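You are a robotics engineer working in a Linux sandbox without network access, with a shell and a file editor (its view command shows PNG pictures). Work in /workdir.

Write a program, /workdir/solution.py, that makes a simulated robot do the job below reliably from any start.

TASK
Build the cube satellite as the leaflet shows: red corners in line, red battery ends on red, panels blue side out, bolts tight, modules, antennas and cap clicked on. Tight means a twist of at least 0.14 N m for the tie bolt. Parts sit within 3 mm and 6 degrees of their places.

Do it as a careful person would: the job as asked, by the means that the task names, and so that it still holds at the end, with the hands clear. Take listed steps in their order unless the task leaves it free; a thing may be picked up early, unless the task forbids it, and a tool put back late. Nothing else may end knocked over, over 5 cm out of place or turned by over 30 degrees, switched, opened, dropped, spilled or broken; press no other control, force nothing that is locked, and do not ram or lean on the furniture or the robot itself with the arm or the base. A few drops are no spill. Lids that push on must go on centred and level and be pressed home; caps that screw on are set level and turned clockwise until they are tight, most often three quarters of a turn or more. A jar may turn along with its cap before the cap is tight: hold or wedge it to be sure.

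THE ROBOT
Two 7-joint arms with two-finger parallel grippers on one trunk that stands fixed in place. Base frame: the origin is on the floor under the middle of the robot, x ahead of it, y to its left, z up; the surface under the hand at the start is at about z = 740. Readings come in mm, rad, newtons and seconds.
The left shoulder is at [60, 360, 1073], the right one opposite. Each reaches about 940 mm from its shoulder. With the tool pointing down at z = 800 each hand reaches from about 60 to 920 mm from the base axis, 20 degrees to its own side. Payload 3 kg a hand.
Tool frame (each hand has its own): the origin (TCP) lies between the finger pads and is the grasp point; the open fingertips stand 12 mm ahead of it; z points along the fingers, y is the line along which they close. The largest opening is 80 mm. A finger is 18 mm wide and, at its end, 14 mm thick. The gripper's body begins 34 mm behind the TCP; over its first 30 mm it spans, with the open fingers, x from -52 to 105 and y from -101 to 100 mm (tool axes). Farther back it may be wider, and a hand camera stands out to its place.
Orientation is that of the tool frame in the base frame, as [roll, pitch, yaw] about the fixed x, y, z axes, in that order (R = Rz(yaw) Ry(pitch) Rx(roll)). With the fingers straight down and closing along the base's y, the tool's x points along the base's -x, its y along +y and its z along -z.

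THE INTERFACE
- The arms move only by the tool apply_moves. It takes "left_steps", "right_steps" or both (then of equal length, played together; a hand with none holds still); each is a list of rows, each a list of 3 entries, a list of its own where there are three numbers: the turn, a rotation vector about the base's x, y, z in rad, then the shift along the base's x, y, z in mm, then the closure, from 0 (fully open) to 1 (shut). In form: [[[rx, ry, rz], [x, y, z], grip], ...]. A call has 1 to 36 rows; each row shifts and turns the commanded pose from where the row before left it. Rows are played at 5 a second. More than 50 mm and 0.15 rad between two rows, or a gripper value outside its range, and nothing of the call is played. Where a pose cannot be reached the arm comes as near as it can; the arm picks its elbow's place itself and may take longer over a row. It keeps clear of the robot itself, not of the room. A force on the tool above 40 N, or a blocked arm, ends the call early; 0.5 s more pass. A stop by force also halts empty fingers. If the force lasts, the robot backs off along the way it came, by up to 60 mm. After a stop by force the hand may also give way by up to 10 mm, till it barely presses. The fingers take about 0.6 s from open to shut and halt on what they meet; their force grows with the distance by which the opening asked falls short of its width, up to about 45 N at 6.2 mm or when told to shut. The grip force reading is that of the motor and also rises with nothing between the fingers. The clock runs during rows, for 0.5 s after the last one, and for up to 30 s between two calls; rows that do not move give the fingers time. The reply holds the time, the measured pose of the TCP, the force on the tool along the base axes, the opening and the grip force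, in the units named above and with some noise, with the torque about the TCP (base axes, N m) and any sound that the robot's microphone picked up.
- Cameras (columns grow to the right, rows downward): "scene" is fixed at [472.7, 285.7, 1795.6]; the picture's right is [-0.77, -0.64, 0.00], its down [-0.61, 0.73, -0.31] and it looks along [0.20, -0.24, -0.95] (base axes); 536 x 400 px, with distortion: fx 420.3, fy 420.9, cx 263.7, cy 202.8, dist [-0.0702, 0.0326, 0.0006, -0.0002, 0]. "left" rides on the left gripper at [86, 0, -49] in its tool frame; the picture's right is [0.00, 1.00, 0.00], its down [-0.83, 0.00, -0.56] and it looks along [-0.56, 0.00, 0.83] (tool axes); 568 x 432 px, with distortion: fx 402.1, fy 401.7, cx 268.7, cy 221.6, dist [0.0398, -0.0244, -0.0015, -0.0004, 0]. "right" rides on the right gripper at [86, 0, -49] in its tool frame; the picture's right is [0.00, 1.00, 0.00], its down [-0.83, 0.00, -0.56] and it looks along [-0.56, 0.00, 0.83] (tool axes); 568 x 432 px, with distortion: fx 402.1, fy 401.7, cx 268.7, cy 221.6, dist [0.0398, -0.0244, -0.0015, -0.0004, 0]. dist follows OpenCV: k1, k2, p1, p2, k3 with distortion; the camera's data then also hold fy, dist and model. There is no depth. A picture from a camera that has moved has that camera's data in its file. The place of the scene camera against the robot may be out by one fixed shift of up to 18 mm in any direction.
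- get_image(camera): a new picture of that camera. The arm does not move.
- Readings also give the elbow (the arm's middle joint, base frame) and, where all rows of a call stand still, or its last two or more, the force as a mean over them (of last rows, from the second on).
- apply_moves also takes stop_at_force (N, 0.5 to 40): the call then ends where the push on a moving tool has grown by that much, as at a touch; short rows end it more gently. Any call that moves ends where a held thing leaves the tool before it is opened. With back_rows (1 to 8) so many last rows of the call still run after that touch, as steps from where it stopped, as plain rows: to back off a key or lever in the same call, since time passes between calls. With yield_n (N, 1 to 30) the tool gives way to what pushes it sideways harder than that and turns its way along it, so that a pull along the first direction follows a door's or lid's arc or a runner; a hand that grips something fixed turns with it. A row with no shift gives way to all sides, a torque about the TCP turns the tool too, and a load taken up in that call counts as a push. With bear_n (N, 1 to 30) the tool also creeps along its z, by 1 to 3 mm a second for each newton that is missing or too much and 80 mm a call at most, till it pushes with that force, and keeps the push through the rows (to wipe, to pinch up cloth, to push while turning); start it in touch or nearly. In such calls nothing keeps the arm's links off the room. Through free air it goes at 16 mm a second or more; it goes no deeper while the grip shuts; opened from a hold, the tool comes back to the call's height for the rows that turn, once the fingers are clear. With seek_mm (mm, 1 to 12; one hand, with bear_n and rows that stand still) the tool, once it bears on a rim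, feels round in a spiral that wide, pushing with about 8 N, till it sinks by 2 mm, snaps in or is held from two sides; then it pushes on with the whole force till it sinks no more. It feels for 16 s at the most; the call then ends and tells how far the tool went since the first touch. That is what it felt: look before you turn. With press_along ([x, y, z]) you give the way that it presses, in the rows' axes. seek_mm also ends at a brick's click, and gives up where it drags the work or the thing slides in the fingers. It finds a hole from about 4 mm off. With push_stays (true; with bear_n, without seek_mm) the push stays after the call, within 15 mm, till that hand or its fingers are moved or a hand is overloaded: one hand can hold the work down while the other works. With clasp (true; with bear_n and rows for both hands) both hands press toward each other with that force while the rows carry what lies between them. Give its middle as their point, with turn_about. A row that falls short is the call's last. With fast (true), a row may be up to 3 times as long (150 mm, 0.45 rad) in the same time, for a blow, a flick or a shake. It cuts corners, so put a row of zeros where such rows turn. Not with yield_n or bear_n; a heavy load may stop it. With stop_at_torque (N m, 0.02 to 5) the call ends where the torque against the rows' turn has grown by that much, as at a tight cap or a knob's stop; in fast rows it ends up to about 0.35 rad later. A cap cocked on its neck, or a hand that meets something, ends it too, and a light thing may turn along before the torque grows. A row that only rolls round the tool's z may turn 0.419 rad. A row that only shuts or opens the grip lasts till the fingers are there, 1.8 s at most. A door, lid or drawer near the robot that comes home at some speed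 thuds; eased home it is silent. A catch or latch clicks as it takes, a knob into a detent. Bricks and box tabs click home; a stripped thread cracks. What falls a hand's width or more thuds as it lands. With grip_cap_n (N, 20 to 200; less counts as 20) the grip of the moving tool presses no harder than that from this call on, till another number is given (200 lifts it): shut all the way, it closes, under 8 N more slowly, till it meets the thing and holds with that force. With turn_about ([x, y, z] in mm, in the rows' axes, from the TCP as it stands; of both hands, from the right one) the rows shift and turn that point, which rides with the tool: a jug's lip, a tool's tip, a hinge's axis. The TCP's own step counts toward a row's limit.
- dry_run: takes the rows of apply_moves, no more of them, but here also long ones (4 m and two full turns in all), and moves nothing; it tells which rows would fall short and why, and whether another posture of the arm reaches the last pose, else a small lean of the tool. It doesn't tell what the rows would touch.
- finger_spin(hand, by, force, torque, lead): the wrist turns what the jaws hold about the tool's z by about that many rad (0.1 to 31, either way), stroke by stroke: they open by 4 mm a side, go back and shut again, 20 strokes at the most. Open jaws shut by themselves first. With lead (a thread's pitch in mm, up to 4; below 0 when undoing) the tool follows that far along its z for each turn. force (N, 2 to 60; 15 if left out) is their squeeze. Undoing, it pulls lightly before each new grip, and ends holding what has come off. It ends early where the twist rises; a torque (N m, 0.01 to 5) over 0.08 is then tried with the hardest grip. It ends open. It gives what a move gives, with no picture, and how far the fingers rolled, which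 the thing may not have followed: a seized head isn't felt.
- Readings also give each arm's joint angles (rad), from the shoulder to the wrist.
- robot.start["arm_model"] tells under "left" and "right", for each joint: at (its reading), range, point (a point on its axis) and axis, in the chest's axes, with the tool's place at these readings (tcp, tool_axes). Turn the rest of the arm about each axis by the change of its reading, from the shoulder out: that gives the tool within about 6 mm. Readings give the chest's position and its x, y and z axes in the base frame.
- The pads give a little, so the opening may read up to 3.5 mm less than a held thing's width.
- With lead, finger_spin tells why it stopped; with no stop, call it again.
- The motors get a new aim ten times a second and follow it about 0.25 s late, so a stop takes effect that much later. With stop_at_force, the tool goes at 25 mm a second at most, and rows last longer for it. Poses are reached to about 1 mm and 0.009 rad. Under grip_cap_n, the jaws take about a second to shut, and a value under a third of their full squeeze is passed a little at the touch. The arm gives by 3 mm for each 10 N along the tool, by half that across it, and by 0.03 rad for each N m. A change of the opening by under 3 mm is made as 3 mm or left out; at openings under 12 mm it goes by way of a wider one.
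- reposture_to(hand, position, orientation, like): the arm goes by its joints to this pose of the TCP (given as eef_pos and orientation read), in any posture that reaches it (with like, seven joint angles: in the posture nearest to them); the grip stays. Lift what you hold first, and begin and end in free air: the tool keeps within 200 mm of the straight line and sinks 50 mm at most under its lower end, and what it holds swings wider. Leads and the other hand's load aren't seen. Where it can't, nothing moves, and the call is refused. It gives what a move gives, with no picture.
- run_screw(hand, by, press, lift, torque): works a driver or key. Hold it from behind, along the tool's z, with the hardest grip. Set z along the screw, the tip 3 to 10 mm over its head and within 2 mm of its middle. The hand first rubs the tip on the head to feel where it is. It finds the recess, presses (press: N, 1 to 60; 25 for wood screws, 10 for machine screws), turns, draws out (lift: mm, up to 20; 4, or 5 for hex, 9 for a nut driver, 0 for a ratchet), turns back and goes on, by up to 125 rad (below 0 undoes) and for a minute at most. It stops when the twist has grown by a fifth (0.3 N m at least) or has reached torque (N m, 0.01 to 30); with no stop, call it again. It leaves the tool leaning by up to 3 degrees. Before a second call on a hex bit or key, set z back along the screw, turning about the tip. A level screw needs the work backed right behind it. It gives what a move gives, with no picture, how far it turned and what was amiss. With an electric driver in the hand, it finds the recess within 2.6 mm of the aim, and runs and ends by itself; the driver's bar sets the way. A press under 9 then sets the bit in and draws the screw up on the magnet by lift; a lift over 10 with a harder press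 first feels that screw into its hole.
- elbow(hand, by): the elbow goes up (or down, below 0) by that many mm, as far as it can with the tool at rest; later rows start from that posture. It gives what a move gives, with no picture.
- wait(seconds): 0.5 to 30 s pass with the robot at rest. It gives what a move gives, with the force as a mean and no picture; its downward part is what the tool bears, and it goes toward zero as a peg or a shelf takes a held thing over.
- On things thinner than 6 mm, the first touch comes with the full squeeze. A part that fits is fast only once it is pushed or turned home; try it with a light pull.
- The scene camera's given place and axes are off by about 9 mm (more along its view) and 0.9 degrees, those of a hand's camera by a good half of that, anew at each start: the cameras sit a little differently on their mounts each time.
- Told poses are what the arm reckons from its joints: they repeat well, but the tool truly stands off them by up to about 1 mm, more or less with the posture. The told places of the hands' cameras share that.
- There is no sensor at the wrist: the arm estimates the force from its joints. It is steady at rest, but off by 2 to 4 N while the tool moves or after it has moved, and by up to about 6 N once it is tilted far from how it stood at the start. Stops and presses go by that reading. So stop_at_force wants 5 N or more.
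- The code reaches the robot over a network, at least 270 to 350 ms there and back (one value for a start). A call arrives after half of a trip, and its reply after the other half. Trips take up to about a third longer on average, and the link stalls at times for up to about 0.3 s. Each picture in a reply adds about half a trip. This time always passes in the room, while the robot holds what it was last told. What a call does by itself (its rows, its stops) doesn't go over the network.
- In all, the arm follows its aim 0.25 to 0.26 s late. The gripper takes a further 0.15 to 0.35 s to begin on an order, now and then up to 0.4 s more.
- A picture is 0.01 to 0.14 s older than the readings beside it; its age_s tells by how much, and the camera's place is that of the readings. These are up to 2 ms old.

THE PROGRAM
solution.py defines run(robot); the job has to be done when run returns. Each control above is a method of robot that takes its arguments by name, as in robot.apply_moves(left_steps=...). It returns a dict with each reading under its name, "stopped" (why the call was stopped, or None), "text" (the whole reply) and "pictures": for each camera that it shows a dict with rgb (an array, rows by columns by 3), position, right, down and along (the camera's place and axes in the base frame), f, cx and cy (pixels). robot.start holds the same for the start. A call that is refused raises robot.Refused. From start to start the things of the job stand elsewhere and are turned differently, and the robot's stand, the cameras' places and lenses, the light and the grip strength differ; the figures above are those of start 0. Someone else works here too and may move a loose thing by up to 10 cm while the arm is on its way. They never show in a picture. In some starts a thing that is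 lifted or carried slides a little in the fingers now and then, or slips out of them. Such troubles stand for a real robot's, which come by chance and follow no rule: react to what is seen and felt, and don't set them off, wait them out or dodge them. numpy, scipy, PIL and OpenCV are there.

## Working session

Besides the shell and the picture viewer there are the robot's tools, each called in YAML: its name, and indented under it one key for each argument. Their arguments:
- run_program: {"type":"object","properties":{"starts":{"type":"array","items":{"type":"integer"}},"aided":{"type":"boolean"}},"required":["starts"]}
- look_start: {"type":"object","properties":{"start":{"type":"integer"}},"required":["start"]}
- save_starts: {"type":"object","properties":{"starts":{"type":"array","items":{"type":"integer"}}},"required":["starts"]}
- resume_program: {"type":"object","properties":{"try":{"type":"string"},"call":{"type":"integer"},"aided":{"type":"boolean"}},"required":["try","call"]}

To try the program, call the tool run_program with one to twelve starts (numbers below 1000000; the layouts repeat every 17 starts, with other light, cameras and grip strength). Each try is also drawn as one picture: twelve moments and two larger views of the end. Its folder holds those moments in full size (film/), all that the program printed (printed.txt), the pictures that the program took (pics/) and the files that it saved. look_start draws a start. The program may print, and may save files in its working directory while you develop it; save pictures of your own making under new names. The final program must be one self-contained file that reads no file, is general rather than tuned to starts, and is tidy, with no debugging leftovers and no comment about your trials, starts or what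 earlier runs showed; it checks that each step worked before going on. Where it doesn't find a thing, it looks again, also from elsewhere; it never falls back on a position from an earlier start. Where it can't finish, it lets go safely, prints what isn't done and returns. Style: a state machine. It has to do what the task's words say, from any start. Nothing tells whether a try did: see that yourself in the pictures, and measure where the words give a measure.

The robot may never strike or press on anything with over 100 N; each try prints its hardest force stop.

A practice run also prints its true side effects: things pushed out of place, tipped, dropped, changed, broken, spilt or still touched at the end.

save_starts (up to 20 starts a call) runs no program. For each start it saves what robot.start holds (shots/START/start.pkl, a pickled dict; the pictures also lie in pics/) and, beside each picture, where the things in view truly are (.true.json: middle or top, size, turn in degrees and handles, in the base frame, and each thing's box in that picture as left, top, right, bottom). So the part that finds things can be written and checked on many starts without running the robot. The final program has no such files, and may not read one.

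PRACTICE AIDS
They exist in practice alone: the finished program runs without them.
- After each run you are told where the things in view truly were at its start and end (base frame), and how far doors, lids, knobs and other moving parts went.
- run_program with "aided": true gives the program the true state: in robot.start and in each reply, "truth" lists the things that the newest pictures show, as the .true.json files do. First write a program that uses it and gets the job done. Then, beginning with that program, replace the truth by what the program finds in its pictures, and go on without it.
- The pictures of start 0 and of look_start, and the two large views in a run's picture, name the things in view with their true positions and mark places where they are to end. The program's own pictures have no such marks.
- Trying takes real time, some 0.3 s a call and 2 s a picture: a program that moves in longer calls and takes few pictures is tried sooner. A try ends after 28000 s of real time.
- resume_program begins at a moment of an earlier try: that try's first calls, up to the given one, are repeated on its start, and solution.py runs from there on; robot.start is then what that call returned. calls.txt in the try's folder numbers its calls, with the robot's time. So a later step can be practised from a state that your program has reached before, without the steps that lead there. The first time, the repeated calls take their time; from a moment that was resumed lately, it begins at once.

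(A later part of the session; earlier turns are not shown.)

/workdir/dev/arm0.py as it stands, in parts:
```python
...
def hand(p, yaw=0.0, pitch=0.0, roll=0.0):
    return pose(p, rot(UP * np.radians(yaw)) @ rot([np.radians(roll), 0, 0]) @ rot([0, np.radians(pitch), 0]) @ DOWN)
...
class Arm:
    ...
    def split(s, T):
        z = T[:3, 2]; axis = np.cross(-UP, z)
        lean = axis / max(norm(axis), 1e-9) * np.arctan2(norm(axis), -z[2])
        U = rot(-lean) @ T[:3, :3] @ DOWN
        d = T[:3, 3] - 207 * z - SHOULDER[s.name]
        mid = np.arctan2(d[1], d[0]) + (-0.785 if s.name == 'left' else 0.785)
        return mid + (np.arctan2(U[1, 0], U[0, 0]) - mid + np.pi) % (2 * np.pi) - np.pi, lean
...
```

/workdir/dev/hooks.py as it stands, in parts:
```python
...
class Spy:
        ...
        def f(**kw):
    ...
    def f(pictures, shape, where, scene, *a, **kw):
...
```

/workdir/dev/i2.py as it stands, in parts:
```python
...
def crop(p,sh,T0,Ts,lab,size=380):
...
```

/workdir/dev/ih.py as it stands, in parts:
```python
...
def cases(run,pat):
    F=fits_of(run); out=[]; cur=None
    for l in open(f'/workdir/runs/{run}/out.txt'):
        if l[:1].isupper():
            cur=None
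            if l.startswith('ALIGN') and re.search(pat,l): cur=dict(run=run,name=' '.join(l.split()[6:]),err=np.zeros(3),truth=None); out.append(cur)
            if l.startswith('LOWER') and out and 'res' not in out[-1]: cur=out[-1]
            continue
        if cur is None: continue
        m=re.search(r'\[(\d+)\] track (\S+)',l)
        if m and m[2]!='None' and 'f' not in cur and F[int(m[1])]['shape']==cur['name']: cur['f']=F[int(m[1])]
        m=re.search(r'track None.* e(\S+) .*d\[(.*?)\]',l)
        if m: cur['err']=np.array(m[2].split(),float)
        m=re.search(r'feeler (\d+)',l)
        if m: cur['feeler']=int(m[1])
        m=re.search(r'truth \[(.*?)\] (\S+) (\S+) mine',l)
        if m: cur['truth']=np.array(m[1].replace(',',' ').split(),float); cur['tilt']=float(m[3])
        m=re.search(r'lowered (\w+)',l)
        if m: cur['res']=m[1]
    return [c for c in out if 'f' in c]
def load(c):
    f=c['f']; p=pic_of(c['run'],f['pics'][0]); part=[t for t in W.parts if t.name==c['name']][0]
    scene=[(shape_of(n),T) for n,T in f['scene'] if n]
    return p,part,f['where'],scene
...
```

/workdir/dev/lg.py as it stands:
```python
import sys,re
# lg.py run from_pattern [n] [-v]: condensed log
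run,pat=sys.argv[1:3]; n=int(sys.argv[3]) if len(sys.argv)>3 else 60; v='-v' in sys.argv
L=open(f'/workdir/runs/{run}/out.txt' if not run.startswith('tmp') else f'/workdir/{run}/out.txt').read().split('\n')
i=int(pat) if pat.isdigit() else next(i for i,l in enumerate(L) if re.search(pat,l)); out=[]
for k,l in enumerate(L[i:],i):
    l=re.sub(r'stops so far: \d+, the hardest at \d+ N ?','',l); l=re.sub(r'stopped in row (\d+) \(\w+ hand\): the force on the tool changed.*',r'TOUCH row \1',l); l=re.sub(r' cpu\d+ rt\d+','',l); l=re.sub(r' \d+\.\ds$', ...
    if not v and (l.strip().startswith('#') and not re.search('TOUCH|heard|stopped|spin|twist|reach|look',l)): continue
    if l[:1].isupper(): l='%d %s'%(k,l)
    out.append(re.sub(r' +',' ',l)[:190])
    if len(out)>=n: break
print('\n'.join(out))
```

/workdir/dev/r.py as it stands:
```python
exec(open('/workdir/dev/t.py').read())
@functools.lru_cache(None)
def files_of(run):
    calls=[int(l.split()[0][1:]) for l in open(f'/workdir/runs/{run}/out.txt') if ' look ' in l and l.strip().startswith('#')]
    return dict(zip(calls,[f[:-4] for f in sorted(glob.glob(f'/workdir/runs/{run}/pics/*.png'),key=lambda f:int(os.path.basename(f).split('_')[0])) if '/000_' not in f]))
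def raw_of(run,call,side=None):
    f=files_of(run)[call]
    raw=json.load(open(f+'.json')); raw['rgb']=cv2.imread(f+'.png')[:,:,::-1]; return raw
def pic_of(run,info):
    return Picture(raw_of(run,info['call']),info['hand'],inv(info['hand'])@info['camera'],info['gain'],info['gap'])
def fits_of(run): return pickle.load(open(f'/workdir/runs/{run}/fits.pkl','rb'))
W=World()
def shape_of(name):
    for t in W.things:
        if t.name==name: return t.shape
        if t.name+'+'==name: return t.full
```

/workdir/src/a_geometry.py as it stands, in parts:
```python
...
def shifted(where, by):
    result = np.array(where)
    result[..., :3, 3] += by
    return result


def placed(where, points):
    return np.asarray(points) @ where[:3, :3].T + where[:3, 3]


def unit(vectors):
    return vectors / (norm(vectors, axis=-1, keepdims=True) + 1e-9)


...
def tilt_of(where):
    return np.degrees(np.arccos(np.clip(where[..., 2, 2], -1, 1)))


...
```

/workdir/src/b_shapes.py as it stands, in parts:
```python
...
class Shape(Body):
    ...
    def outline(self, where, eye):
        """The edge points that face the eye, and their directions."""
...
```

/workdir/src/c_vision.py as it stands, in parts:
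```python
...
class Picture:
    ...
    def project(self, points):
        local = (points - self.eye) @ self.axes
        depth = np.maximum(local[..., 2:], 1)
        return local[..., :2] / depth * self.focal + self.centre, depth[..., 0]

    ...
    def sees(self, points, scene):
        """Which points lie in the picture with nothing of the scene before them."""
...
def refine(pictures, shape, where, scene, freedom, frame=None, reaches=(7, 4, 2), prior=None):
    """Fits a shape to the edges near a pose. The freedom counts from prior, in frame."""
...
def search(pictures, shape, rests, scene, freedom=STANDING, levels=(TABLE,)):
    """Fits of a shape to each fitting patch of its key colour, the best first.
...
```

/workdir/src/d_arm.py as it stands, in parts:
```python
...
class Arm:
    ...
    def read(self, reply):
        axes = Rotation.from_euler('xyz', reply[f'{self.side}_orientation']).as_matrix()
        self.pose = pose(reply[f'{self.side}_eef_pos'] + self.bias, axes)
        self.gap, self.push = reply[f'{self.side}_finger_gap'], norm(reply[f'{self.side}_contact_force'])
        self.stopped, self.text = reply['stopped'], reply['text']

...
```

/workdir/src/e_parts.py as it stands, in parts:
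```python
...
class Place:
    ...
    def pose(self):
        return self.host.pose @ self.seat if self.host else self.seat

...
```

```bash
cd /workdir; cat src/b_shapes.py
```

```text
# ------------------------------------------------------------------ shapes

Solid = namedtuple('Solid', 'middle half is_round colour')
PAINT = 0.3


def box(x, y, z, colour='grey'):
    """Each size is a pair of bounds, or one number for plus and minus it."""
    bounds = np.array([(-s, s) if np.isscalar(s) else sorted(s) for s in (x, y, z)])
    return Solid(bounds.mean(1), (bounds[:, 1] - bounds[:, 0]) / 2, False, colour)


def rod(x, y, radius, z, colour='grey'):
    return box((x - radius, x + radius), (y - radius, y + radius), z, colour)._replace(is_round=True)


def coat(level):
    """The bounds of paint on a face."""
    return level - np.sign(level) * PAINT, level + np.sign(level) * 0.02


def moved(solids, by):
    return [solid._replace(middle=solid.middle + by) for solid in solids]


def spread(half, spacing):
    count = max(1, round(2 * half / spacing))
    return (2 * np.arange(count) + 1 - count) * half / count


def edges_of(solid, spacing):
    """Yields point, direction, the two faces' normals and a sideways radius."""
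    middle, half = solid.middle, solid.half
    if solid.is_round:
        for angle in spread(np.pi, min(0.7, spacing / half[0])):
            out = np.array([np.cos(angle), np.sin(angle), 0])
            for end in (UP, -UP):
                yield middle + out * half[0] + end * half[2], np.cross(UP, out), end, out, 0
        for z, side in itertools.product(spread(half[2], spacing), (1, -1)):
            if half[2] > 1:
                yield middle + UP * z, UP, X, -X, side * half[0]
        return
    for k, a, b in itertools.product(range(3), (1, -1), (1, -1)):
        along, one, other = np.roll(np.eye(3), -k, axis=0)
        for s in spread(half[k], spacing) if half[k] > 0.9 else ():
            yield middle + along * s + (a * one + b * other) * half, along, a * one, b * other, 0


def faces_of(solid, spacing):
    """Yields point and normal."""
    middle, half = solid.middle, solid.half
    if solid.is_round:
        for angle, z in itertools.product(spread(np.pi, min(1, spacing / half[0])),
                                          spread(half[2], spacing)):
            out = np.array([np.cos(angle), np.sin(angle), 0])
            if half[2] > 1:
                yield middle + out * half[0] + UP * z, out
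    for k, sign in itertools.product([2] if solid.is_round else range(3), (1, -1)):
        out, one, other = np.roll(np.eye(3), -k, axis=0)
        for a, b in itertools.product(spread(half @ one, spacing), spread(half @ other, spacing)):
            fits = np.hypot(a, b) < 0.85 * half[0] if solid.is_round else True
            if fits and min(half @ one, half @ other) > 0.7:
                yield middle + sign * out * half + a * one + b * other, sign * out


class Body:
    """Solids that rays can meet."""

    def __init__(self, solids):
        self.solids = solids
        self.middle, self.half, self.is_round, self.colour = map(np.array, zip(*solids))
        low, high = (self.middle - self.half).min(0), (self.middle + self.half).max(0)
        self.centre, self.radius = (low + high) / 2, norm(high - low) / 2

    def first_hit(self, origins, rays, grow=0.0):
        """For each ray, at how many of its lengths its line enters a solid."""
        rays = np.atleast_2d(rays) + 1e-7
        origins = np.atleast_2d(origins)
        half = np.maximum(self.half + np.reshape(grow, (-1, 1)), 0)
        start = [origins[:, k, None] - self.middle[:, k] for k in range(3)]
        near, far = -np.inf, np.inf
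        for k in range(3):
            middle, width = -start[k] / rays[:, k, None], half[:, k] / abs(rays[:, k, None])
            near, far = np.maximum(near, middle - width), np.minimum(far, middle + width)
        k = self.is_round
        if k.any():
            x, y, dx, dy = start[0][:, k], start[1][:, k], rays[:, :1], rays[:, 1:2]
            a, b = dx * dx + dy * dy, x * dx + y * dy
            root = np.sqrt(np.maximum(b * b - a * (x * x + y * y - half[k, 0] ** 2), 0))
            near[:, k] = np.maximum(near[:, k], (-b - root) / a)
            far[:, k] = np.minimum(far[:, k], (-b + root) / a)
        return np.where(near < far, near, np.inf).min(1)

    def lowest(self, where):
        """The height of the body's lowest point at a pose."""
        rise = abs(where[2, :3])
        round_drop = self.half[:, 2] * rise[2] + self.half[:, 0] * norm(rise[:2])
        return (placed(where, self.middle)[:, 2] - np.where(self.is_round, round_drop, self.half @ rise)).min()

    def colour_at(self, points):
        """The colour of the last solid around each point; '' in the air."""
        offset = abs(points[:, None] - self.middle)
        inside = (offset < self.half).all(2)
        inside &= ~self.is_round | (norm(offset[..., :2], axis=2) < self.half[:, 0])
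        last = len(self.solids) - 1 - inside[:, ::-1].argmax(1)
        return np.where(inside.any(1), self.colour[last], '')


class Shape(Body):
    """A body with points along its edges and on its faces.

    A search starts from patches of the key colour, of about the given area,
    that show at one of the anchors. A fit with the merit sure counts as found.
    """

    def __init__(self, solids, spacing, key=None, area=0, anchors=((0, 0, 0),), sure=1.0):
        super().__init__(solids)
        self.key, self.area, self.anchors, self.sure = key, area, np.array(anchors, float), sure
        rows = [row for solid in solids for row in edges_of(solid, spacing)]
        point, along, one, other, side = map(np.array, zip(*rows))
        air, left, right, core = (self.colour_at(point + 0.1 * (a * one + b * other))
                                  for a, b in ((1, 1), (1, -1), (-1, 1), (-1, -1)))
        smooth = ((air == left) & (right == core)) | ((air == right) & (left == core))
        keep = (((air == '') | (left == '') | (right == '')) & ~smooth) | (side != 0)
        self.edge, self.along, self.side = point[keep], along[keep], side[keep]
        self.flanks = (np.where(((left != '') & (right == '') & (side == 0))[:, None], other, one)[keep],
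                       np.where(((left == '') & (right != '') & (side == 0))[:, None], one, other)[keep])
        rows = [row for solid in solids for row in faces_of(solid, 1.6 * spacing)]
        point, normal = map(np.array, zip(*rows))
        keep = self.colour_at(point + 0.1 * normal) == ''
        self.skin = np.vstack([self.edge[self.side == 0], point[keep]])
        colour = self.colour_at(point - 0.1 * normal)
        keep &= np.isin(colour, list(HUES) + ['dark'])
        self.face, self.normal, self.face_colour = point[keep], normal[keep], colour[keep]

    def outline(self, where, eye):
        """The edge points that face the eye, and their directions."""
        views = unit(placed(inv(where), eye) - self.edge)
        across = np.cross(self.along, views)
        facing = np.maximum(*((flank * views).sum(1) for flank in self.flanks)) > 0.08
        shown = (facing | (self.side != 0)) & (norm(across, axis=1) > 0.2)
        points = self.edge + self.side[:, None] * unit(across)
        return placed(where, points[shown]), self.along[shown] @ where[:3, :3].T


# Hue in degrees, its tolerance and the least saturation of each colour.
HUES = {'red': (353, 17, 0.35), 'orange': (19, 10, 0.5), 'yellow': (45, 15, 0.4),
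        'green': (140, 28, 0.27), 'teal': (184, 17, 0.35), 'blue': (219, 16, 0.42),
        'purple': (268, 21, 0.3)}
CORNERS = [(1, 1), (1, -1), (-1, -1), (-1, 1)]
STOREY, SLOT, HOLE, PEG = 28.0, 46.4, 43.0, 37.0
PITCH, THREAD = 0.8, 5.0


def plate(height):
    """The square plate with four holes and a red corner, as on the jig and the top."""
    red = [box(x, y, (0, height + 0.02), 'red') for x, y in (
        ((-50.02, -39), (22, 39)), ((-39, -24), (26, 50.02)))]
    holes = [rod(HOLE * a, HOLE * b, 2.6, coat(height), 'dark') for a, b in CORNERS]
    return [box(50, 50, (0, height))] + red + holes


def deck(colour):
    solids = [box(44.5, 36, (1, 2.6), colour), box(36, 44.5, (1, 2.6), colour)]
    for a, b in CORNERS:
        paint = 'red' if (a, b) == (-1, 1) else 'grey'
        solids += [box((36 * a, 50 * a), (36 * b, 50 * b), (0, STOREY), paint),
                   rod(HOLE * a, HOLE * b, 2.85, coat(STOREY), 'dark')]
        for low, high in ((48, 50), (42.5, 44.7)):
            solids += [box((33 * a, 36 * a), (low * b, high * b), (0, STOREY), paint),
                       box((low * a, high * a), (33 * b, 36 * b), (0, STOREY), paint)]
    for y in (39, -39):
        solids += [rod(8, y, 4.5, (2, STOREY), 'brass'), rod(8, y, 2, (STOREY, 32))]
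    return solids


def filled(holder, part, slots, area):
    """The shape of a holder with a part in each slot, in the parts' axes."""
    axes = slots[0][:3, :3]
    points = [slot[:3, 3] @ axes for slot in slots]
    solids = [solid._replace(middle=solid.middle @ axes, half=abs(solid.half @ axes)) for solid in holder.solids]
    solids += [solid for point in points for solid in moved(part.solids, point)]
    return Shape(solids, 4, part.key, area, points + part.anchors[0], 1.1)


@functools.lru_cache(maxsize=None)
def stacked(base, *storeys):
    """One shape for a base and the storeys on it."""
    solids = [solid for k, storey in enumerate(storeys) for solid in moved(storey.solids, k * STOREY * UP)]
    return Shape(base.solids + solids, 4) if storeys else base


def battery_deck():
    solids = deck('yellow') + [box(5.9, 20, (2, 24), 'dark')]
    for a in (1, -1):
        solids += [box((20.5 * a, 38.5 * a), (-33, -8.7), coat(2.6), 'red'),
                   box((24 * a, 35 * a), (-35.5, -33.5), (2, 16), 'red'),
                   box((24 * a, 35 * a), (33.5, 35.5), (2, 16))]
        solids += [box((x * a - 1, x * a + 1), (y - 3.3, y + 3.3), (2, 11), 'dark')
                   for x in (19.3, 39.7) for y in (24, -24)]
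    return Shape(solids, 4, 'yellow', 5000)


def socket_deck(colour):
    rim = [box((-37.35, -34.6), 18.35, (2, 9)), box((-17.4, -14.65), 18.35, (2, 9)),
           box((-37.35, -14.65), (15.6, 18.35), (2, 9)), box((-37.35, -14.65), (-18.35, -15.6), (2, 9))]
    return Shape(deck(colour) + rim + [box((2, 22), 18, (2, 23))], 4, colour, 5000)


def module(colour):
    solids = [box(8, 15, (1, 20.3), colour), box(5, 11, (20, 20.6), 'dark')]
    return Shape(solids, 2, colour, 700, [(0, 0, 10)])


BOLT_SOLIDS = [rod(0, 0, 2.42, (0.7, 12), 'thread'), rod(0, 0, 2.42, (12, 101)), rod(0, 0, 9.7, (100.3, 111.3), 'dark')]
ANTENNA_SOLIDS = [rod(0, 0, 6.7, (1, 21), 'yellow'), rod(0, 0, 5, (0, 24), 'yellow'),
                  rod(0, 0, 2, (24, 76.5), 'dark')]
PANEL_SOLIDS = [box(1.1, 35.5, (2.5, 80.3)), box(1.1, 33, (0, 82.8)),
                box(coat(-1.1), 32, (4, 79), 'gold'), box(coat(-1.12), 27.7, (7.6, 39.9), 'dark'),
                box(coat(-1.12), 27.7, (42.8, 75.2), 'dark')]
BOLT_SLOTS = [at(0, y, 4) for y in (66, 22, -22, -66)]
ANTENNA_SLOTS = [at(0, y, 4) for y in (20, -20)]
PANEL_SLOTS = [at(x, y, 4) for x in (-24, 24) for y in (46, -46)]
CELL_SLOTS = [at(x, 0, 15, roll=90) for x in (-21, 21)]


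class Catalogue:
    """The shapes of the parts and their holders."""

    def __init__(self):
        self.jig = Shape(
            [box(69.8, 77.6, (-22, -11), 'dark'), box(13.8, 69.5, (-12, -3.4))] + moved(plate(12), -12 * UP),
            4, 'red', 500, [(-34, 35, 0)])
        self.jig.marks = [(50 * a, 50 * b, 0) for a, b in CORNERS]
        self.pads = Shape([box((8.5, 8.75), (40 * side, 49.35 * side), (-5.5, 9.7), 'dark') for side in (1, -1)], 0.7)
        self.pads.marks = [(8.75, 49.35 * side, 9.7) for side in (1, -1)]
        self.yellow = battery_deck()
        self.green, self.blue = socket_deck('green'), socket_deck('blue')
        self.top = Shape(
            plate(6) + [rod(0, 0, 11.8, (6, 20.8), 'dark')]
            + [rod(x, 0, 3, (6, 13.3), 'yellow') for x in (PEG, -PEG)]
            + [rod(8, y, 2.45, coat(6), 'dark') for y in (39, -39)], 3, 'red', 500, [(-34, 35, 6)])
        self.orange, self.purple = module('orange'), module('purple')
        self.cell = Shape([rod(0, 0, 9, (-32.2, 20), 'teal'), rod(0, 0, 9, (20, 31.5), 'red')],
                          2.5, 'teal', 950, [(0, 0, -6)])
        self.cap = Shape([rod(0, 0, 14.5, (0, 16), 'red')], 2, 'red', 850, [(0, 0, 8)], 1.15)
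        self.bolt = Shape(BOLT_SOLIDS, 2.5, 'dark', 400, [(0, 0, 106)])
        self.antenna = Shape(ANTENNA_SOLIDS, 2, 'yellow', 250, [(0, 0, 12)])
        self.panel = Shape(PANEL_SOLIDS, 3, 'dark', 3000, [(0, 0, 41.5)], 1.1)
        self.cradle = Shape([box(38, 36, (0, 4.5))] + [
            box((x - 1.5, x + 1.5), (y - 2.5, y + 2.5), (4, 12))
            for x in (-32, -10, 10, 32) for y in (21, -21)], 4)
        self.bolt_block = Shape([box(14, 82, (0, 44.4))], 5)
        self.antenna_stand = Shape([box(14, 34, (0, 4.5))], 3)
        self.panel_rack = Shape([box(35, 90, (0, 4))] + [
            solid for slot in PANEL_SLOTS for solid in moved(
                [box(5.3, 40, (0, 16)), box(1.5, 36.5, coat(16), 'slot')], slot[:3, 3])], 5)
```

```bash
cd /workdir; cat dev/t.py; cat > dev/crop.py <<'EOF'
# crop.py run call:[fit] ... : raw crops around the fit's part, with overlay
import sys
exec(open('/workdir/dev/r.py').read())
def tile(run,k,size=150,scale=3,which=0,overlay=True,pose_=None):
    F=fits_of(run); f=F[k]; p=pic_of(run,f['pics'][which]); sh=shape_of(f['shape']); T=f['fits'][0][0] if pose_ is None else pose_
    c=p.project(placed(T,sh.centre))[0]; im=np.clip(p.rgb*150,0,255).astype(np.uint8)[:,:,::-1]
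    x0=int(np.clip(c[0]-size/2,0,im.shape[1]-size)); y0=int(np.clip(c[1]-size/2,0,im.shape[0]-size))
    t=cv2.resize(im[y0:y0+size,x0:x0+size],None,fx=scale,fy=scale,interpolation=cv2.INTER_CUBIC); o=t.copy()
    pts,_=sh.outline(T,p.eye); pts=pts[p.sees(pts,[(sh,T)])]
    for u,v in p.project(pts)[0]: cv2.circle(o,(int((u-x0+.5)*scale),int((v-y0+.5)*scale)),1,(0,255,0),-1)
    return np.vstack([t,o]) if overlay else t
if __name__=='__main__':
    run=sys.argv[1]; size=int(sys.argv[2]); ts=[tile(run,int(k),size,max(1,450//size)) for k in sys.argv[3:]]
    cv2.imwrite('/workdir/tmp/m.png',np.hstack(ts))
EOF
python3 dev/crop.py 030_start2 150 157 158 165
```

```text
import pickle,glob,json,time,sys,os
for f in sorted(glob.glob('/workdir/src/[a-y]_*.py')): exec(compile(open(f).read(),f,'exec'))
np.set_printoptions(precision=2,suppress=True,linewidth=200)
def told(raw): return pose(raw['position'],np.array([raw['right'],raw['down'],raw['along']]).T)
def gain_of(raw):
    m=np.median(raw['rgb'][::4,::4].reshape(-1,3),axis=0); g=np.array([1,.97,.91])/m; return g/g.mean()
def mk(raw,gap=80,mount=MOUNT,off=0,gain=None):
    return Picture(raw,shifted(told(raw)@inv(MOUNT),-np.array(off)*np.ones(3)),mount,gain_of(raw) if gain is None else gain,gap)
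def over(p,items,scene=[],z=3,pad=15,label='',size=None):
    pts=[];ok=[]
    for sh,T in items:
        e=Edges(p,sh,T,scene,2); pts.append(p.project(e.points)[0]); ok.append(e.matched())
    uv=np.vstack(pts); ok=np.concatenate(ok)
    if len(uv)==0 or pad>500: lo,hi=np.array([0,0]),p.size
    else: lo=np.clip(uv.min(0)-pad,0,None).astype(int); hi=np.minimum(uv.max(0)+pad,p.size).astype(int)
    if size: z=size/max(hi-lo)
    im=cv2.resize(np.uint8(np.clip(p.rgb*150,0,255))[lo[1]:hi[1],lo[0]:hi[0]],None,fx=z,fy=z,interpolation=cv2.INTER_CUBIC)
    for q,o in zip((uv-lo+.5)*z-.5,ok): cv2.circle(im,(int(round(q[0])),int(round(q[1]))),1,(0,255,0) if o else (255,0,255),-1)
    im=np.ascontiguousarray(im[::-1,::-1]); cv2.putText(im,label,(3,12),0,0.45,(255,255,0),1); return im
def show(ims,cols,path='/workdir/tmp/m.png'):
    h=max(i.shape[0] for i in ims); w=max(i.shape[1] for i in ims)
    ims=[np.pad(i,((0,h-i.shape[0]),(0,w-i.shape[1]),(0,0))) for i in ims]
    while len(ims)%cols: ims.append(np.zeros_like(ims[0]))
    cv2.imwrite(path,np.vstack([np.hstack(ims[i:i+cols]) for i in range(0,len(ims),cols)])[:,:,::-1])
def fs(f): return 'none' if f.pose is None else '%s yaw %.1f tilt %.1f e %.2f c %.2f n %d'%(f.pose[:3,3],yaw_of(f.pose),tilt_of(f.pose),f.edges,f.colour,f.count)
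```

View /workdir/tmp/m.png

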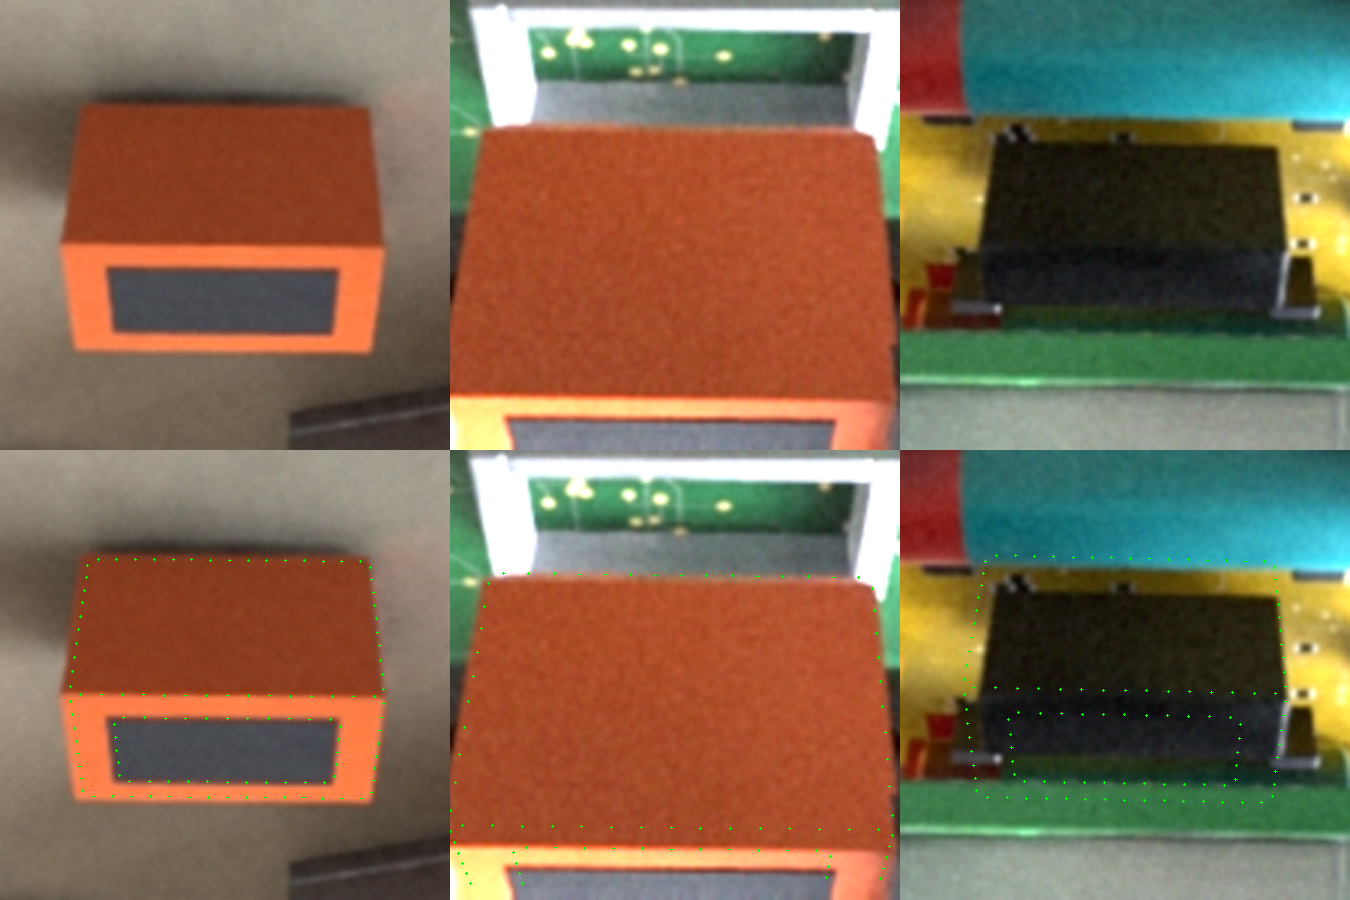

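```bash
cd /workdir; python3 dev/lg.py 030_start7 "plan orange" 62 -v | cut -c1-150
```

```text
 plan orange module (643.9 -183.1 738.9 y-179.6 t0.1) left cost 0.9 w 30 pick (642.2 -183.1 758.3 y0 l-10) put (741.9 100.3 814.9 y0 l-10) to (743.5 1
409 APPROACH t331 tries 0 orange module
 #158 l n15 (641.6 -183.2 803.4 y0 l-10) gap 43.8 gf 0 F [0, 1, 1]
 #159 look l (641.6 -183.2 803.4 y0 l-10)
 [174] track orange module (646.3 -184.5 739.0 y-179.8 t0.1) e0.55 c1.00 n113 d[ 2.4 -1.4 0. ]
 truth [644.0, -183.0, 750.0] -90.0 0 mine [ 646.3 -184.5 749.8]
414 PICK t337 tries 0 orange module
 #160 l n2 (644.9 -183.9 796.1 y0 l-10) gap 43.8 gf 0 F [1, 1, 1]
 #161 l n9 f7 (644.9 -184.0 757.7 y0 l-10) gap 43.8 gf 0 F [1, 0, 3]
 #162 l n3 (644.9 -183.4 757.6 y0 l-10) gap 29.0 gf 39 F [1, -1, 3]
 #163 l n2 (644.9 -184.3 764.9 y0 l-10) gap 29.0 gf 39 F [1, 1, 2]
 held (646.2 -184.3 746.3 y-179.8 t0.1) in hand [0.04 0. 7.94] feeler 0
420 CARRY t345 tries 0 orange module
 #164 l n18 (742.2 101.3 834.4 y0 l-10) gap 29.0 gf 39 F [2, -1, 2]
422 ALIGN t349 tries 0 orange module
 #165 look l (742.2 101.3 834.4 y0 l-10)
 #166 l n2 (742.3 100.2 826.7 y-0 l-10) gap 29.0 gf 39 F [1, 0, 2]
 #167 look l (742.3 100.2 826.7 y-0 l-10)
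 [175] track orange module inhand d[ 0.1 -0. 0.3] a[ 0.1 -0. -0. ] e0.53 n62
 [176] track None (770.3 100.9 762.5 y0.0 t0.1) e0.60 c0.75 n549 d[0.8 0.6 0.5]
 held (743.8 100.2 808.4 y179.7 t0.1) in hand [-0.16 0.01 7.67] feeler 0
 truth [741.0, 100.0, 820.0] -90.0 0 mine [743.8 100.2 819.2]
430 LOWER t351 tries 0 orange module
 #168 l n4 (743.1 100.6 819.9 y0 l-10) gap 29.0 gf 39 F [-1, 0, 3]
 #169 l n5 f6 (743.8 100.8 816.0 y0 l-10) gap 29.0 gf 39 F [0, 0, 6]
 lowered in h 3.7
434 RELEASE t356 tries 0 orange module
 #170 l n3 (742.6 100.5 815.5 y0 l-10) gap 43.8 gf 0 F [0, 0, 6]
 #171 l n4 (743.0 100.8 829.3 y0 l-10) gap 43.8 gf 0 F [0, 1, 2]
 #172 l n3 (742.9 100.8 859.2 y0 l-10) gap 43.4 gf 0 F [1, 0, 1]
438 CHECK t361 tries 0 orange module
 #173 look l (742.9 100.8 859.2 y0 l-10)
 [177] track None (770.0 100.4 762.0 y0.1 t0.0) e0.49 c0.51 n754 d[0.5 0.1 0. ]
 [182] track orange module (742.1 100.4 791.8 y179.8 t0.9) e0.65 c0.50 n92 d[-1.4 0.3 -1.6]
 rests (742.1 100.4 791.8 y179.8 t0.9) vs seat [-1.6 0.1 -1.7] 0.9 fast False
 truth [738.0, 101.0, 843.0] -90.0 92 mine [742. 100.4 802.6]
 snap 173
445 CHOOSE t361 tries 0.5 orange module
446 PRESS t361 tries 0.5 orange module
 #174 l n4 (741.1 100.1 844.8 y-0 l-0) gap 0.0 gf 30 F [0, 1, 2]
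 #175 l n4 (742.0 100.3 829.8 y-0 l-0) gap 0.0 gf 30 F [1, 1, 3]
 #176 l n12 f27 (743.3 100.1 822.9 y-0 l-0) gap 0.0 gf 30 F [-8, 6, 28]
 #177 l n6 (742.0 100.5 869.3 y-0 l0) gap 0.0 gf 31 F [0, 2, 1]
 #178 l n3 (742.1 100.8 869.4 y-0 l0) gap 49.3 gf 0 F [1, 0, 3]
452 CHECK t374 tries 0.5 orange module
 #179 look l (742.1 100.8 869.4 y-0 l0)
 [183] track None (770.2 100.3 762.1 y0.1 t0.0) e0.34 c0.35 n819 d[ 0.6 -0. 0.1]
 [188] track orange module (738.2 99.2 794.0 y-180.0 t1.9) e0.29 c0.81 n113 d[-5.2 -1. -2. ]
 #180 l n7 (749.1 100.8 920.7 y-21 l12) gap 79.4 gf 0 F [2, 1, 2]
 #181 look l (749.1 100.8 920.7 y-21 l12)
 [189] track None (765.7 99.7 761.6 y0.0 t0.0) e0.36 c0.36 n906 d[-3.8 -0.6 -0.4]
 [194] track orange module (740.7 98.6 790.7 y180.0 t1.1) e0.40 c0.83 n191 d[-3. -1.8 -2.8]
 #182 l n12 (746.3 105.4 921.2 y44 l12) gap 79.4 gf 0 F [1, 1, 4]
 #183 look l (746.3 105.4 921.2 y44 l12)
 [195] track None (769.4 100.1 762.0 y0.1 t0.0) e0.37 c0.35 n861 d[-0.1 -0.3 -0. ]
 [200] track orange module (738.9 98.9 796.3 y-179.9 t0.6) e0.43 c0.72 n350 d[-4.2 -1.1 0.2]
 #184 l n21 (746.4 95.9 920.8 y-86 l12) gap 79.4 gf 0 F [0, 2, 3]
 #185 look l (746.4 95.9 920.8 y-86 l12)
 [201] track None (769.6 99.9 761.8 y0.0 t0.0) e0.41 c0.50 n870 d[ 0. -0.5 -0.2]
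 [206] track orange module (743.0 100.1 796.3 y-179.7 t0.2) e0.45 c0.47 n417 d[-0.1 0.1 0.1]
 rests (742.1 100.4 791.8 y179.8 t0.9) vs seat [-1.6 0.1 -1.7] 0.9 fast False
 truth [725.0, 99.0, 805.0] -90.0 59 mine [742. 100.4 802.6]
```

```bash
cd /workdir; python3 dev/lg.py 030_start10 "plan orange" 150 | grep -v "track None\|search\|snap" | cut -c1-130 | head -110
```

```text
 plan orange module (684.0 -180.2 739.1 y13.7 t0.0) right cost 3.9 w 30 pick (680.1 -181.2 757.7 y14 l-25) put (740.4 100.7 814.1 
388 APPROACH t329 tries 0.5 orange module
 #162 look r (680.2 -181.4 803.2 y14 l-25)
 [170] track orange module (686.0 -178.9 739.1 y14.0 t0.0) e0.57 c0.59 n113 d[2. 1.3 0. ]
 truth [682.0, -180.0, 750.0] -76.0 0 mine [ 686. -178.9 749.9]
393 PICK t334 tries 0.5 orange module
 held (685.8 -179.2 746.5 y13.8 t0.1) in hand [-0.4 -0. 9.37] feeler 0
399 CARRY t341 tries 0.5 orange module
401 ALIGN t346 tries 0.5 orange module
 #168 look r (739.8 101.5 834.8 y0 l-25)
 #170 look r (739.8 101.2 827.5 y0 l-25)
 [171] track orange module inhand d[-1. -0. 0.8] a[0.1 8.9 0.1] e0.84 n122
 held (740.1 101.3 808.8 y0.3 t8.9) in hand [ 1.65 -0.01 8.16] feeler 0
 truth [740.0, 101.0, 820.0] -90.0 0 mine [741.7 101.2 819.4]
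409 SET_ASIDE t347 tries 1 orange module
410 GIVE_UP t347 tries 2 orange module
 #171 r n16 f6 (740.0 101.1 817.0 y0 l-25) gap 29.3 gf 31 F [2, 1, 2] TOUCH row 4
414 FINISH t354 tries 2 orange module
```

```bash
cd /workdir; cat > dev/m1.py <<'EOF'
exec(open('/workdir/dev/r.py').read())
import re
runs=sorted(os.path.basename(r) for r in glob.glob('/workdir/runs/030*')+glob.glob('/workdir/runs/027*'))
for run in runs:
    F=fits_of(run); st=None
    L=open(f'/workdir/runs/{run}/out.txt').read().split('\n')
    for i,l in enumerate(L):
        if l[:1].isupper(): st=l.split()[0]
        if 'mount' in l: pass
        m=re.search(r'\[(\d+)\] track (\w+ module|cap|top plate|green deck)',l)
        if m and st=='APPROACH':
            f=F[int(m[1])]; p=pic_of(run,f['pics'][0]); sh=shape_of(f['shape']); T=f['fits'][0][0]
            ray=unit(placed(T,sh.centre)-p.eye); ray/=-ray[2]
            best=max((refine([p],sh,shifted(T,-ray*dz),[],(20,20,3,.002,.002,.5),None,(4,2,2)) for dz in (-4,-2,0,2,4)),key=merit)
            tr=re.search(r'truth \[(.*?)\]',L[i+1]); tr=np.array(tr[1].split(','),float) if tr else np.nan
            print(run[1:].replace('_start','/'),m[2][:6],p.hand[:3,3].round(0),f['pics'][0]['side'][0],'l%3.0f'%(180-tilt_of(p.hand)),'e%.2f'%f['fits'][0][1],'-> e%.2f'%best.edges,'dz %.1f'%(best.pose[2,3]-T[2,3]),'vs truth',(placed(T,sh.centre)-tr).round(1),(placed(best.pose,sh.centre)-tr).round(1))
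EOF
python3 dev/m1.py | grep -v "top pl" | cut -c1-140; grep -h "mount" runs/030*/out.txt | cut -c1-150
```

```text
27/3 green  [654. 446. 806.] l l  0 e0.79 -> e0.80 dz 0.0 vs truth [-0.5  0.8 -1. ] [-0.5  0.8 -1. ]
27/3 orange [ 653. -171.  803.] l l 10 e0.96 -> e1.00 dz 0.7 vs truth [0.3 0.6 0.5] [-0.5  0.2  1.2]
27/3 purple [ 598. -179.  804.] l l  0 e1.00 -> e1.00 dz 1.1 vs truth [1.5 0.1 0.6] [0.3 0.  1.7]
27/5 green  [641. 429. 807.] l l  0 e0.82 -> e0.85 dz 0.4 vs truth [-0.1  1.4 -0.7] [ 0.1  1.6 -0.2]
27/5 orange [ 682. -214.  803.] r l 20 e0.84 -> e1.00 dz 1.3 vs truth [1.4 0.4 0.6] [-0.4  0.8  1.9]
27/5 purple [ 656. -146.  804.] l l  0 e0.80 -> e1.00 dz 2.1 vs truth [ 2.3 -0.2  0.5] [0.6 0.5 2.6]
27/6 green  [656. 458. 807.] l l  0 e0.77 -> e0.75 dz 0.0 vs truth [ 0.1  0.1 -1. ] [ 0.1  0.1 -1. ]
27/6 orange [ 618. -161.  804.] l l  0 e0.99 -> e1.00 dz 1.1 vs truth [ 1.2 -0.5  0.5] [ 0.3 -0.2  1.7]
27/6 orange [779. 375. 805.] l l  1 e0.99 -> e1.00 dz 0.8 vs truth [ 0.8 -0.3  1.6] [ 0.1 -0.3  2.3]
27/6 purple [ 667. -263.  803.] r l 10 e0.77 -> e0.98 dz 1.8 vs truth [2.3 0.8 0.5] [0.2 0.6 2.3]
27/7 green  [684. 433. 807.] l l  0 e0.73 -> e0.72 dz 0.2 vs truth [-0.5  0.4 -0.8] [-0.5  0.5 -0.6]
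27/7 orange [ 642. -184.  804.] l l 10 e0.65 -> e1.00 dz 2.3 vs truth [ 1.8 -0.8  0.5] [-1.  -1.3  2.8]
27/7 orange [ 617. -150.  805.] l l  1 e1.00 -> e0.99 dz 0.1 vs truth [-0.   0.1  2. ] [-0.1  0.1  2.1]
27/7 purple [ 599. -231.  804.] l l 10 e0.98 -> e1.00 dz 1.0 vs truth [-1.7  0.   0.4] [-1.  -0.3  1.4]
30/0 green  [660. 422. 807.] l l  0 e0.82 -> e0.83 dz 0.1 vs truth [-0.  -0.1 -0.8] [-0.  -0.1 -0.8]
30/1 green  [692. 474. 807.] l l  0 e0.85 -> e0.85 dz 0.1 vs truth [ 0.1 -0.4 -1. ] [ 0.1 -0.4 -1. ]
30/1 orange [ 660. -140.  803.] l l 20 e0.66 -> e1.00 dz 2.3 vs truth [ 3.7  1.  -0.3] [-0.2 -0.8  2. ]
30/1 purple [ 641. -191.  802.] l l 10 e0.65 -> e1.00 dz 2.0 vs truth [ 2.1  0.4 -0.1] [-0.4 -0.1  1.9]
30/10 green  [694. 449. 806.] l l  0 e0.83 -> e0.83 dz 0.0 vs truth [-0.2  1.1 -0.9] [-0.2  1.1 -0.9]
30/10 cap [ 590. -206.  802.] l l  0 e0.69 -> e0.99 dz 3.4 vs truth [nan nan nan] [nan nan nan]
30/10 orange [ 680. -181.  803.] r l 25 e0.57 -> e1.00 dz 2.0 vs truth [ 4.   1.1 -0.1] [ 0.4 -0.3  1.9]
30/11 green  [682. 438. 806.] l l  0 e0.80 -> e0.79 dz 0.1 vs truth [-0. -0. -1.] [ 0.1  0.1 -0.9]
30/11 orange [ 618. -170.  804.] l l  0 e0.88 -> e1.00 dz 1.5 vs truth [ 1.4 -1.1 -0.1] [ 0.3 -0.5  1.4]
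30/12 green  [653. 420. 806.] l l  0 e0.13 -> e0.13 dz -5.3 vs truth [nan nan nan] [nan nan nan]
30/12 green  [689. 381. 806.] l l  0 e0.86 -> e0.86 dz -0.1 vs truth [-0.4 -0.2 -1.3] [-0.4 -0.2 -1.4]
30/12 orange [ 673. -172.  804.] l l 20 e0.46 -> e1.00 dz 3.1 vs truth [nan nan nan] [nan nan nan]
30/12 orange [ 673. -170.  804.] r l 20 e0.67 -> e0.99 dz 2.3 vs truth [ 3.  -0.9 -0.1] [-0.8 -0.4  2.2]
30/12 orange [745. 100. 862.] l l 15 e0.85 -> e0.94 dz 0.9 vs truth [-0.1 -0.4  0.1] [ 0.8 -0.3  1. ]
30/12 orange [746. 100. 863.] l l 15 e0.65 -> e0.72 dz -0.8 vs truth [ 1.6 -0.3  3.1] [ 0.7 -0.3  2.3]
30/12 orange [793. 358. 800.] l l 40 e0.78 -> e0.86 dz 1.5 vs truth [-0.3  1.2  0. ] [-0.3  1.   1.5]
30/12 orange [ 609. -167.  804.] r l 20 e0.67 -> e1.00 dz 1.6 vs truth [-0.3 -0.3 -0.1] [-0.5 -0.4  1.4]
30/12 orange [ 613. -221.  802.] r l 20 e1.00 -> e1.00 dz 0.4 vs truth [ 0.4 -0.8  0.1] [ 0.4 -1.3  0.6]
30/12 orange [ 610. -162.  804.] r l 20 e0.67 -> e0.68 dz 0.3 vs truth [-0.9 -0.2 -0.2] [-1.2  0.1  0.1]
30/13 green  [647. 372. 806.] l l  0 e0.79 -> e0.84 dz -0.2 vs truth [-0.3 -0.2 -1.2] [-0.4 -0.3 -1.4]
30/13 orange [ 623. -183.  803.] l l  0 e1.00 -> e1.00 dz 1.4 vs truth [-0.3  0.1 -0.1] [-1.4 -0.4  1.2]
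30/13 orange [687. -22. 803.] l l 20 e0.98 -> e0.98 dz 1.1 vs truth [-1.2 -0.5 -0. ] [-0.6 -0.4  1.1]
30/13 purple [ 596. -234.  803.] l l 10 e0.91 -> e0.93 dz 1.2 vs truth [-0.9 -0.5 -0. ] [-0.1 -0.6  1.2]
30/13 cap [ 666. -321.  803.] r l 20 e0.67 -> e0.92 dz 2.0 vs truth [nan nan nan] [nan nan nan]
30/2 green  [652. 467. 807.] l l  0 e0.81 -> e0.80 dz 0.0 vs truth [ 0.2  0.5 -0.9] [ 0.3  0.5 -0.9]
30/2 orange [ 664. -191.  804.] l l 10 e0.54 -> e1.00 dz 2.4 vs truth [ 2.3 -0.5 -0.1] [-0.5 -0.   2.3]
30/2 orange [704. 113. 857.] l l  8 e0.73 -> e0.82 dz -2.2 vs truth [ 0.4 -0.1  2.5] [ 0.1 -1.5  0.3]
30/2 orange [705. 113. 857.] l l  8 e0.84 -> e0.83 dz -0.6 vs truth [-0.3 -0.4  2.4] [-0.4 -0.8  1.8]
30/2 orange [706. 116. 856.] l l  3 e0.92 -> e0.95 dz 0.5 vs truth [-0.5 -0.2  1.5] [-0.6 -0.6  1.9]
30/2 orange [706. 114. 857.] l l  3 e0.90 -> e0.92 dz 0.4 vs truth [-0.2 -0.8  2.5] [-0.2 -1.1  2.9]
30/2 orange [706. 116. 857.] l l 13 e0.94 -> e0.94 dz 0.2 vs truth [0.4 0.  2.5] [ 0.3 -0.1  2.7]
30/2 orange [706. 116. 857.] l l 13 e0.90 -> e0.92 dz 0.3 vs truth [ 0.2 -0.5  2.5] [ 0.2 -0.6  2.8]
30/2 orange [707. 114. 857.] l l  4 e0.87 -> e0.86 dz 0.2 vs truth [0.1 1.1 1.5] [0.2 1.2 1.7]
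30/2 orange [707. 116. 857.] l l  3 e0.87 -> e0.84 dz 0.4 vs truth [0.4 0.7 1.5] [0.6 1.2 1.9]
30/4 green  [651. 407. 807.] l l  0 e0.81 -> e0.82 dz -0.2 vs truth [-0.2  0.4 -1.1] [-0.3  0.4 -1.3]
30/4 orange [ 643. -180.  803.] l l 10 e0.87 -> e1.00 dz 1.3 vs truth [ 1.2 -0.1 -0.1] [-0.2  0.2  1.2]
30/4 purple [ 580. -256.  803.] r l 20 e0.76 -> e0.96 dz 1.9 vs truth [ 1.6 -0.4 -0.1] [ 0.7 -0.5  1.8]
30/4 cap [ 622. -329.  802.] r l 20 e0.58 -> e1.00 dz 2.8 vs truth [nan nan nan] [nan nan nan]
30/7 green  [684. 434. 806.] l l  0 e0.72 -> e0.74 dz -0.2 vs truth [-0.8  0.8 -1.2] [-0.8  0.8 -1.4]
30/7 orange [ 642. -183.  803.] l l 10 e0.55 -> e1.00 dz 2.5 vs truth [ 2.3 -1.5 -0.2] [-1.1 -1.   2.3]
  mount left [  2.71   2.57 -10.06] [11.21  0.76 -4.24] jig (769.9 99.4 762.0 y-0.1 t0.0) bias [0.   0.   0.11]
  mount right [-1.28  2.77 -7.16] [ 0.05 -4.44  5.08] jig (769.9 99.4 762.0 y-0.1 t0.0) bias [-0.16 -0.13  0.18]
  mount left [ 1.99 -7.17  0.4 ] [-2.11  3.28 -2.26] jig (770.2 99.7 762.0 y0.2 t0.0) bias [0.   0.   0.06]
  mount right [ 3.08 -5.41 -4.31] [-6.95  3.26  4.31] jig (770.2 99.7 762.0 y0.2 t0.0) bias [-0.07  0.38  0.55]
  mount left [-2.   -4.32 12.55] [ 5.13  7.58 -0.47] jig (770.4 100.7 762.0 y0.1 t0.0) bias [ 0.    0.   -0.72]
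  mount right [ 0.08  2.88 -1.27] [ 1.65 -5.07  8.98] jig (770.4 100.7 762.0 y0.1 t0.0) bias [ 1.39 -0.28  0.21]
  mount left [0.   3.73 3.76] [ 6.93  6.68 -4.25] jig (770.1 99.9 762.0 y0.2 t0.0) bias [0.   0.   0.18]
  mount right [ 4.42 -0.24 -6.72] [-1.45 -1.87 10.04] jig (770.1 99.9 762.0 y0.2 t0.0) bias [ 1.23 -0.22  0.12]
  mount left [ 1.52  0.69 -8.68] [ 0.39  2.33 -8.35] jig (769.6 99.8 762.0 y-0.2 t0.0) bias [0.   0.   0.14]
  mount right [ 2.23  6.2  -7.48] [ 12.64 -10.89   0.98] jig (769.6 99.8 762.0 y-0.2 t0.0) bias [ 0.07 -1.18  0.25]
  mount left [ 2.74  8.1  -0.78] [-0.51  3.69  3.76] jig (769.4 99.1 762.0 y-0.2 t0.0) bias [0.  0.  0.4]
  mount right [-0.94 -2.31  4.05] [ 1.98 -0.33  7.64] jig (769.4 99.1 762.0 y-0.2 t0.0) bias [-0.37  0.01  0.17]
  mount left [-3.03  3.06  1.45] [ -2.58   7.89 -12.17] jig (770.1 99.5 762.0 y-0.1 t0.0) bias [0.   0.   0.07]
  mount right [ 2.84 -1.49 -3.98] [4.39 3.65 5.71] jig (770.1 99.5 762.0 y-0.1 t0.0) bias [-0.61  0.05 -0.06]
  mount left [-0.82  1.67 -6.92] [-4.1   6.67  1.02] jig (770.0 100.0 762.0 y-0.2 t0.0) bias [0.   0.   0.17]
  mount right [-3.47  1.52  5.42] [6.65 2.   6.4 ] jig (770.0 100.0 762.0 y-0.2 t0.0) bias [ 0.86 -1.36 -0.31]
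  mount left [ 0.67 -1.71  6.11] [ 5.37 -2.22 -1.47] jig (769.5 100.3 762.0 y0.0 t0.0) bias [0.   0.   0.29]
  mount right [ 2.3   1.34 -2.81] [ 4.99 -7.62  7.97] jig (769.5 100.3 762.0 y0.0 t0.0) bias [-0.25 -0.18  0.09]
  mount left [-4.14  1.98 -0.74] [ 4.77 -1.42 -9.53] jig (770.0 99.3 762.0 y0.0 t0.0) bias [0.   0.   0.12]
  mount right [-4.3   1.89  1.71] [4.03 3.47 1.35] jig (770.0 99.3 762.0 y0.0 t0.0) bias [-0.2  -0.18  0.19]
```

```bash
cd /workdir; python3 - <<'EOF'
import json,glob,collections
S=collections.defaultdict(collections.Counter)
for f in glob.glob('shots/*/pics/*.true.json')+glob.glob('shots/*/*.true.json'):
    d=json.load(open(f)); d=d.get('things',d) if isinstance(d,dict) else d
    for t in d: S[t['name']][(tuple(t.get('size',[])),t.get('centre',t.get('top',[0,0,0]))[2])]+=1
for k,v in S.items(): print(k,v.most_common(2))
print(t)
EOF
grep -h -A4 "^PICK.*\(module\|cap\|cell\|bolt\|antenna\|top\)" runs/030*/out.txt | grep -v "^--" | awk '/^PICK/{n=$NF" "$(NF-1)} /n3 /{for(i=1;i<=NF;i++) if($i=="gap") print n, $(i+1), $(i+3)}' | sed 's/ [0-9.]* \([0-9.]* [0-9]*\)$/ \1/' | sort | awk '{k=$1; a[k]=a[k]" "$(NF-1)"/"$NF} END{for(k in a) print k, substr(a[k],1,200)}'
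```

```text
yellow battery deck [(((100.0, 100.0, 33.0), 757.0), 51)]
green computer deck [(((100.0, 100.0, 33.0), 757.0), 51)]
blue radio deck [(((100.0, 100.0, 33.0), 757.0), 51)]
top plate [(((100.0, 100.0, 22.0), 751.0), 51)]
battery cell [(((65.0, 18.0, 18.0), 755.0), 102)]
solar panel [(((71.0, 2.0, 83.0), 785.0), 204)]
orange plug in module [(((30.0, 16.0, 21.0), 750.0), 51)]
purple plug in module [(((30.0, 16.0, 21.0), 750.0), 51)]
tie bolt [(((20.0, 20.0, 112.0), 800.0), 204)]
{'name': 'tie bolt', 'centre': [730.0, -182.0, 800.0], 'size': [20.0, 20.0, 112.0], 'yaw': -90.0, 'tilt': 1, 'foot_top_z': [744.0, 856.0]}
cap  29.0/31 29.0/35 29.1/23
cell  16.4/37 16.6/34 16.6/34 16.7/23 16.7/31 16.7/32 16.7/45 16.7/45 16.8/35 16.8/35 16.8/39 16.8/39 16.9/23 16.9/23 16.9/26 16.9/31 17.0/32 17.1/23 17.1/37 17.2/26 64.3/45 64.4/31 64.4/32 64.4/34 64.4/35
plate  23.4/23 23.5/35
module  29.0/39 29.2/34 29.3/23 29.3/31 29.3/32 29.3/35 29.4/22 29.4/37 29.5/23 29.5/23 29.5/23 29.5/23 29.5/23 29.7/23 29.2/34 29.3/35 29.5/23
bolt  18.8/35 18.8/35 18.8/35 18.8/35 18.9/23 18.9/23 19.0/23 19.1/23
antenna  3.5/35 3.7/23 3.8/35 3.9/23
```

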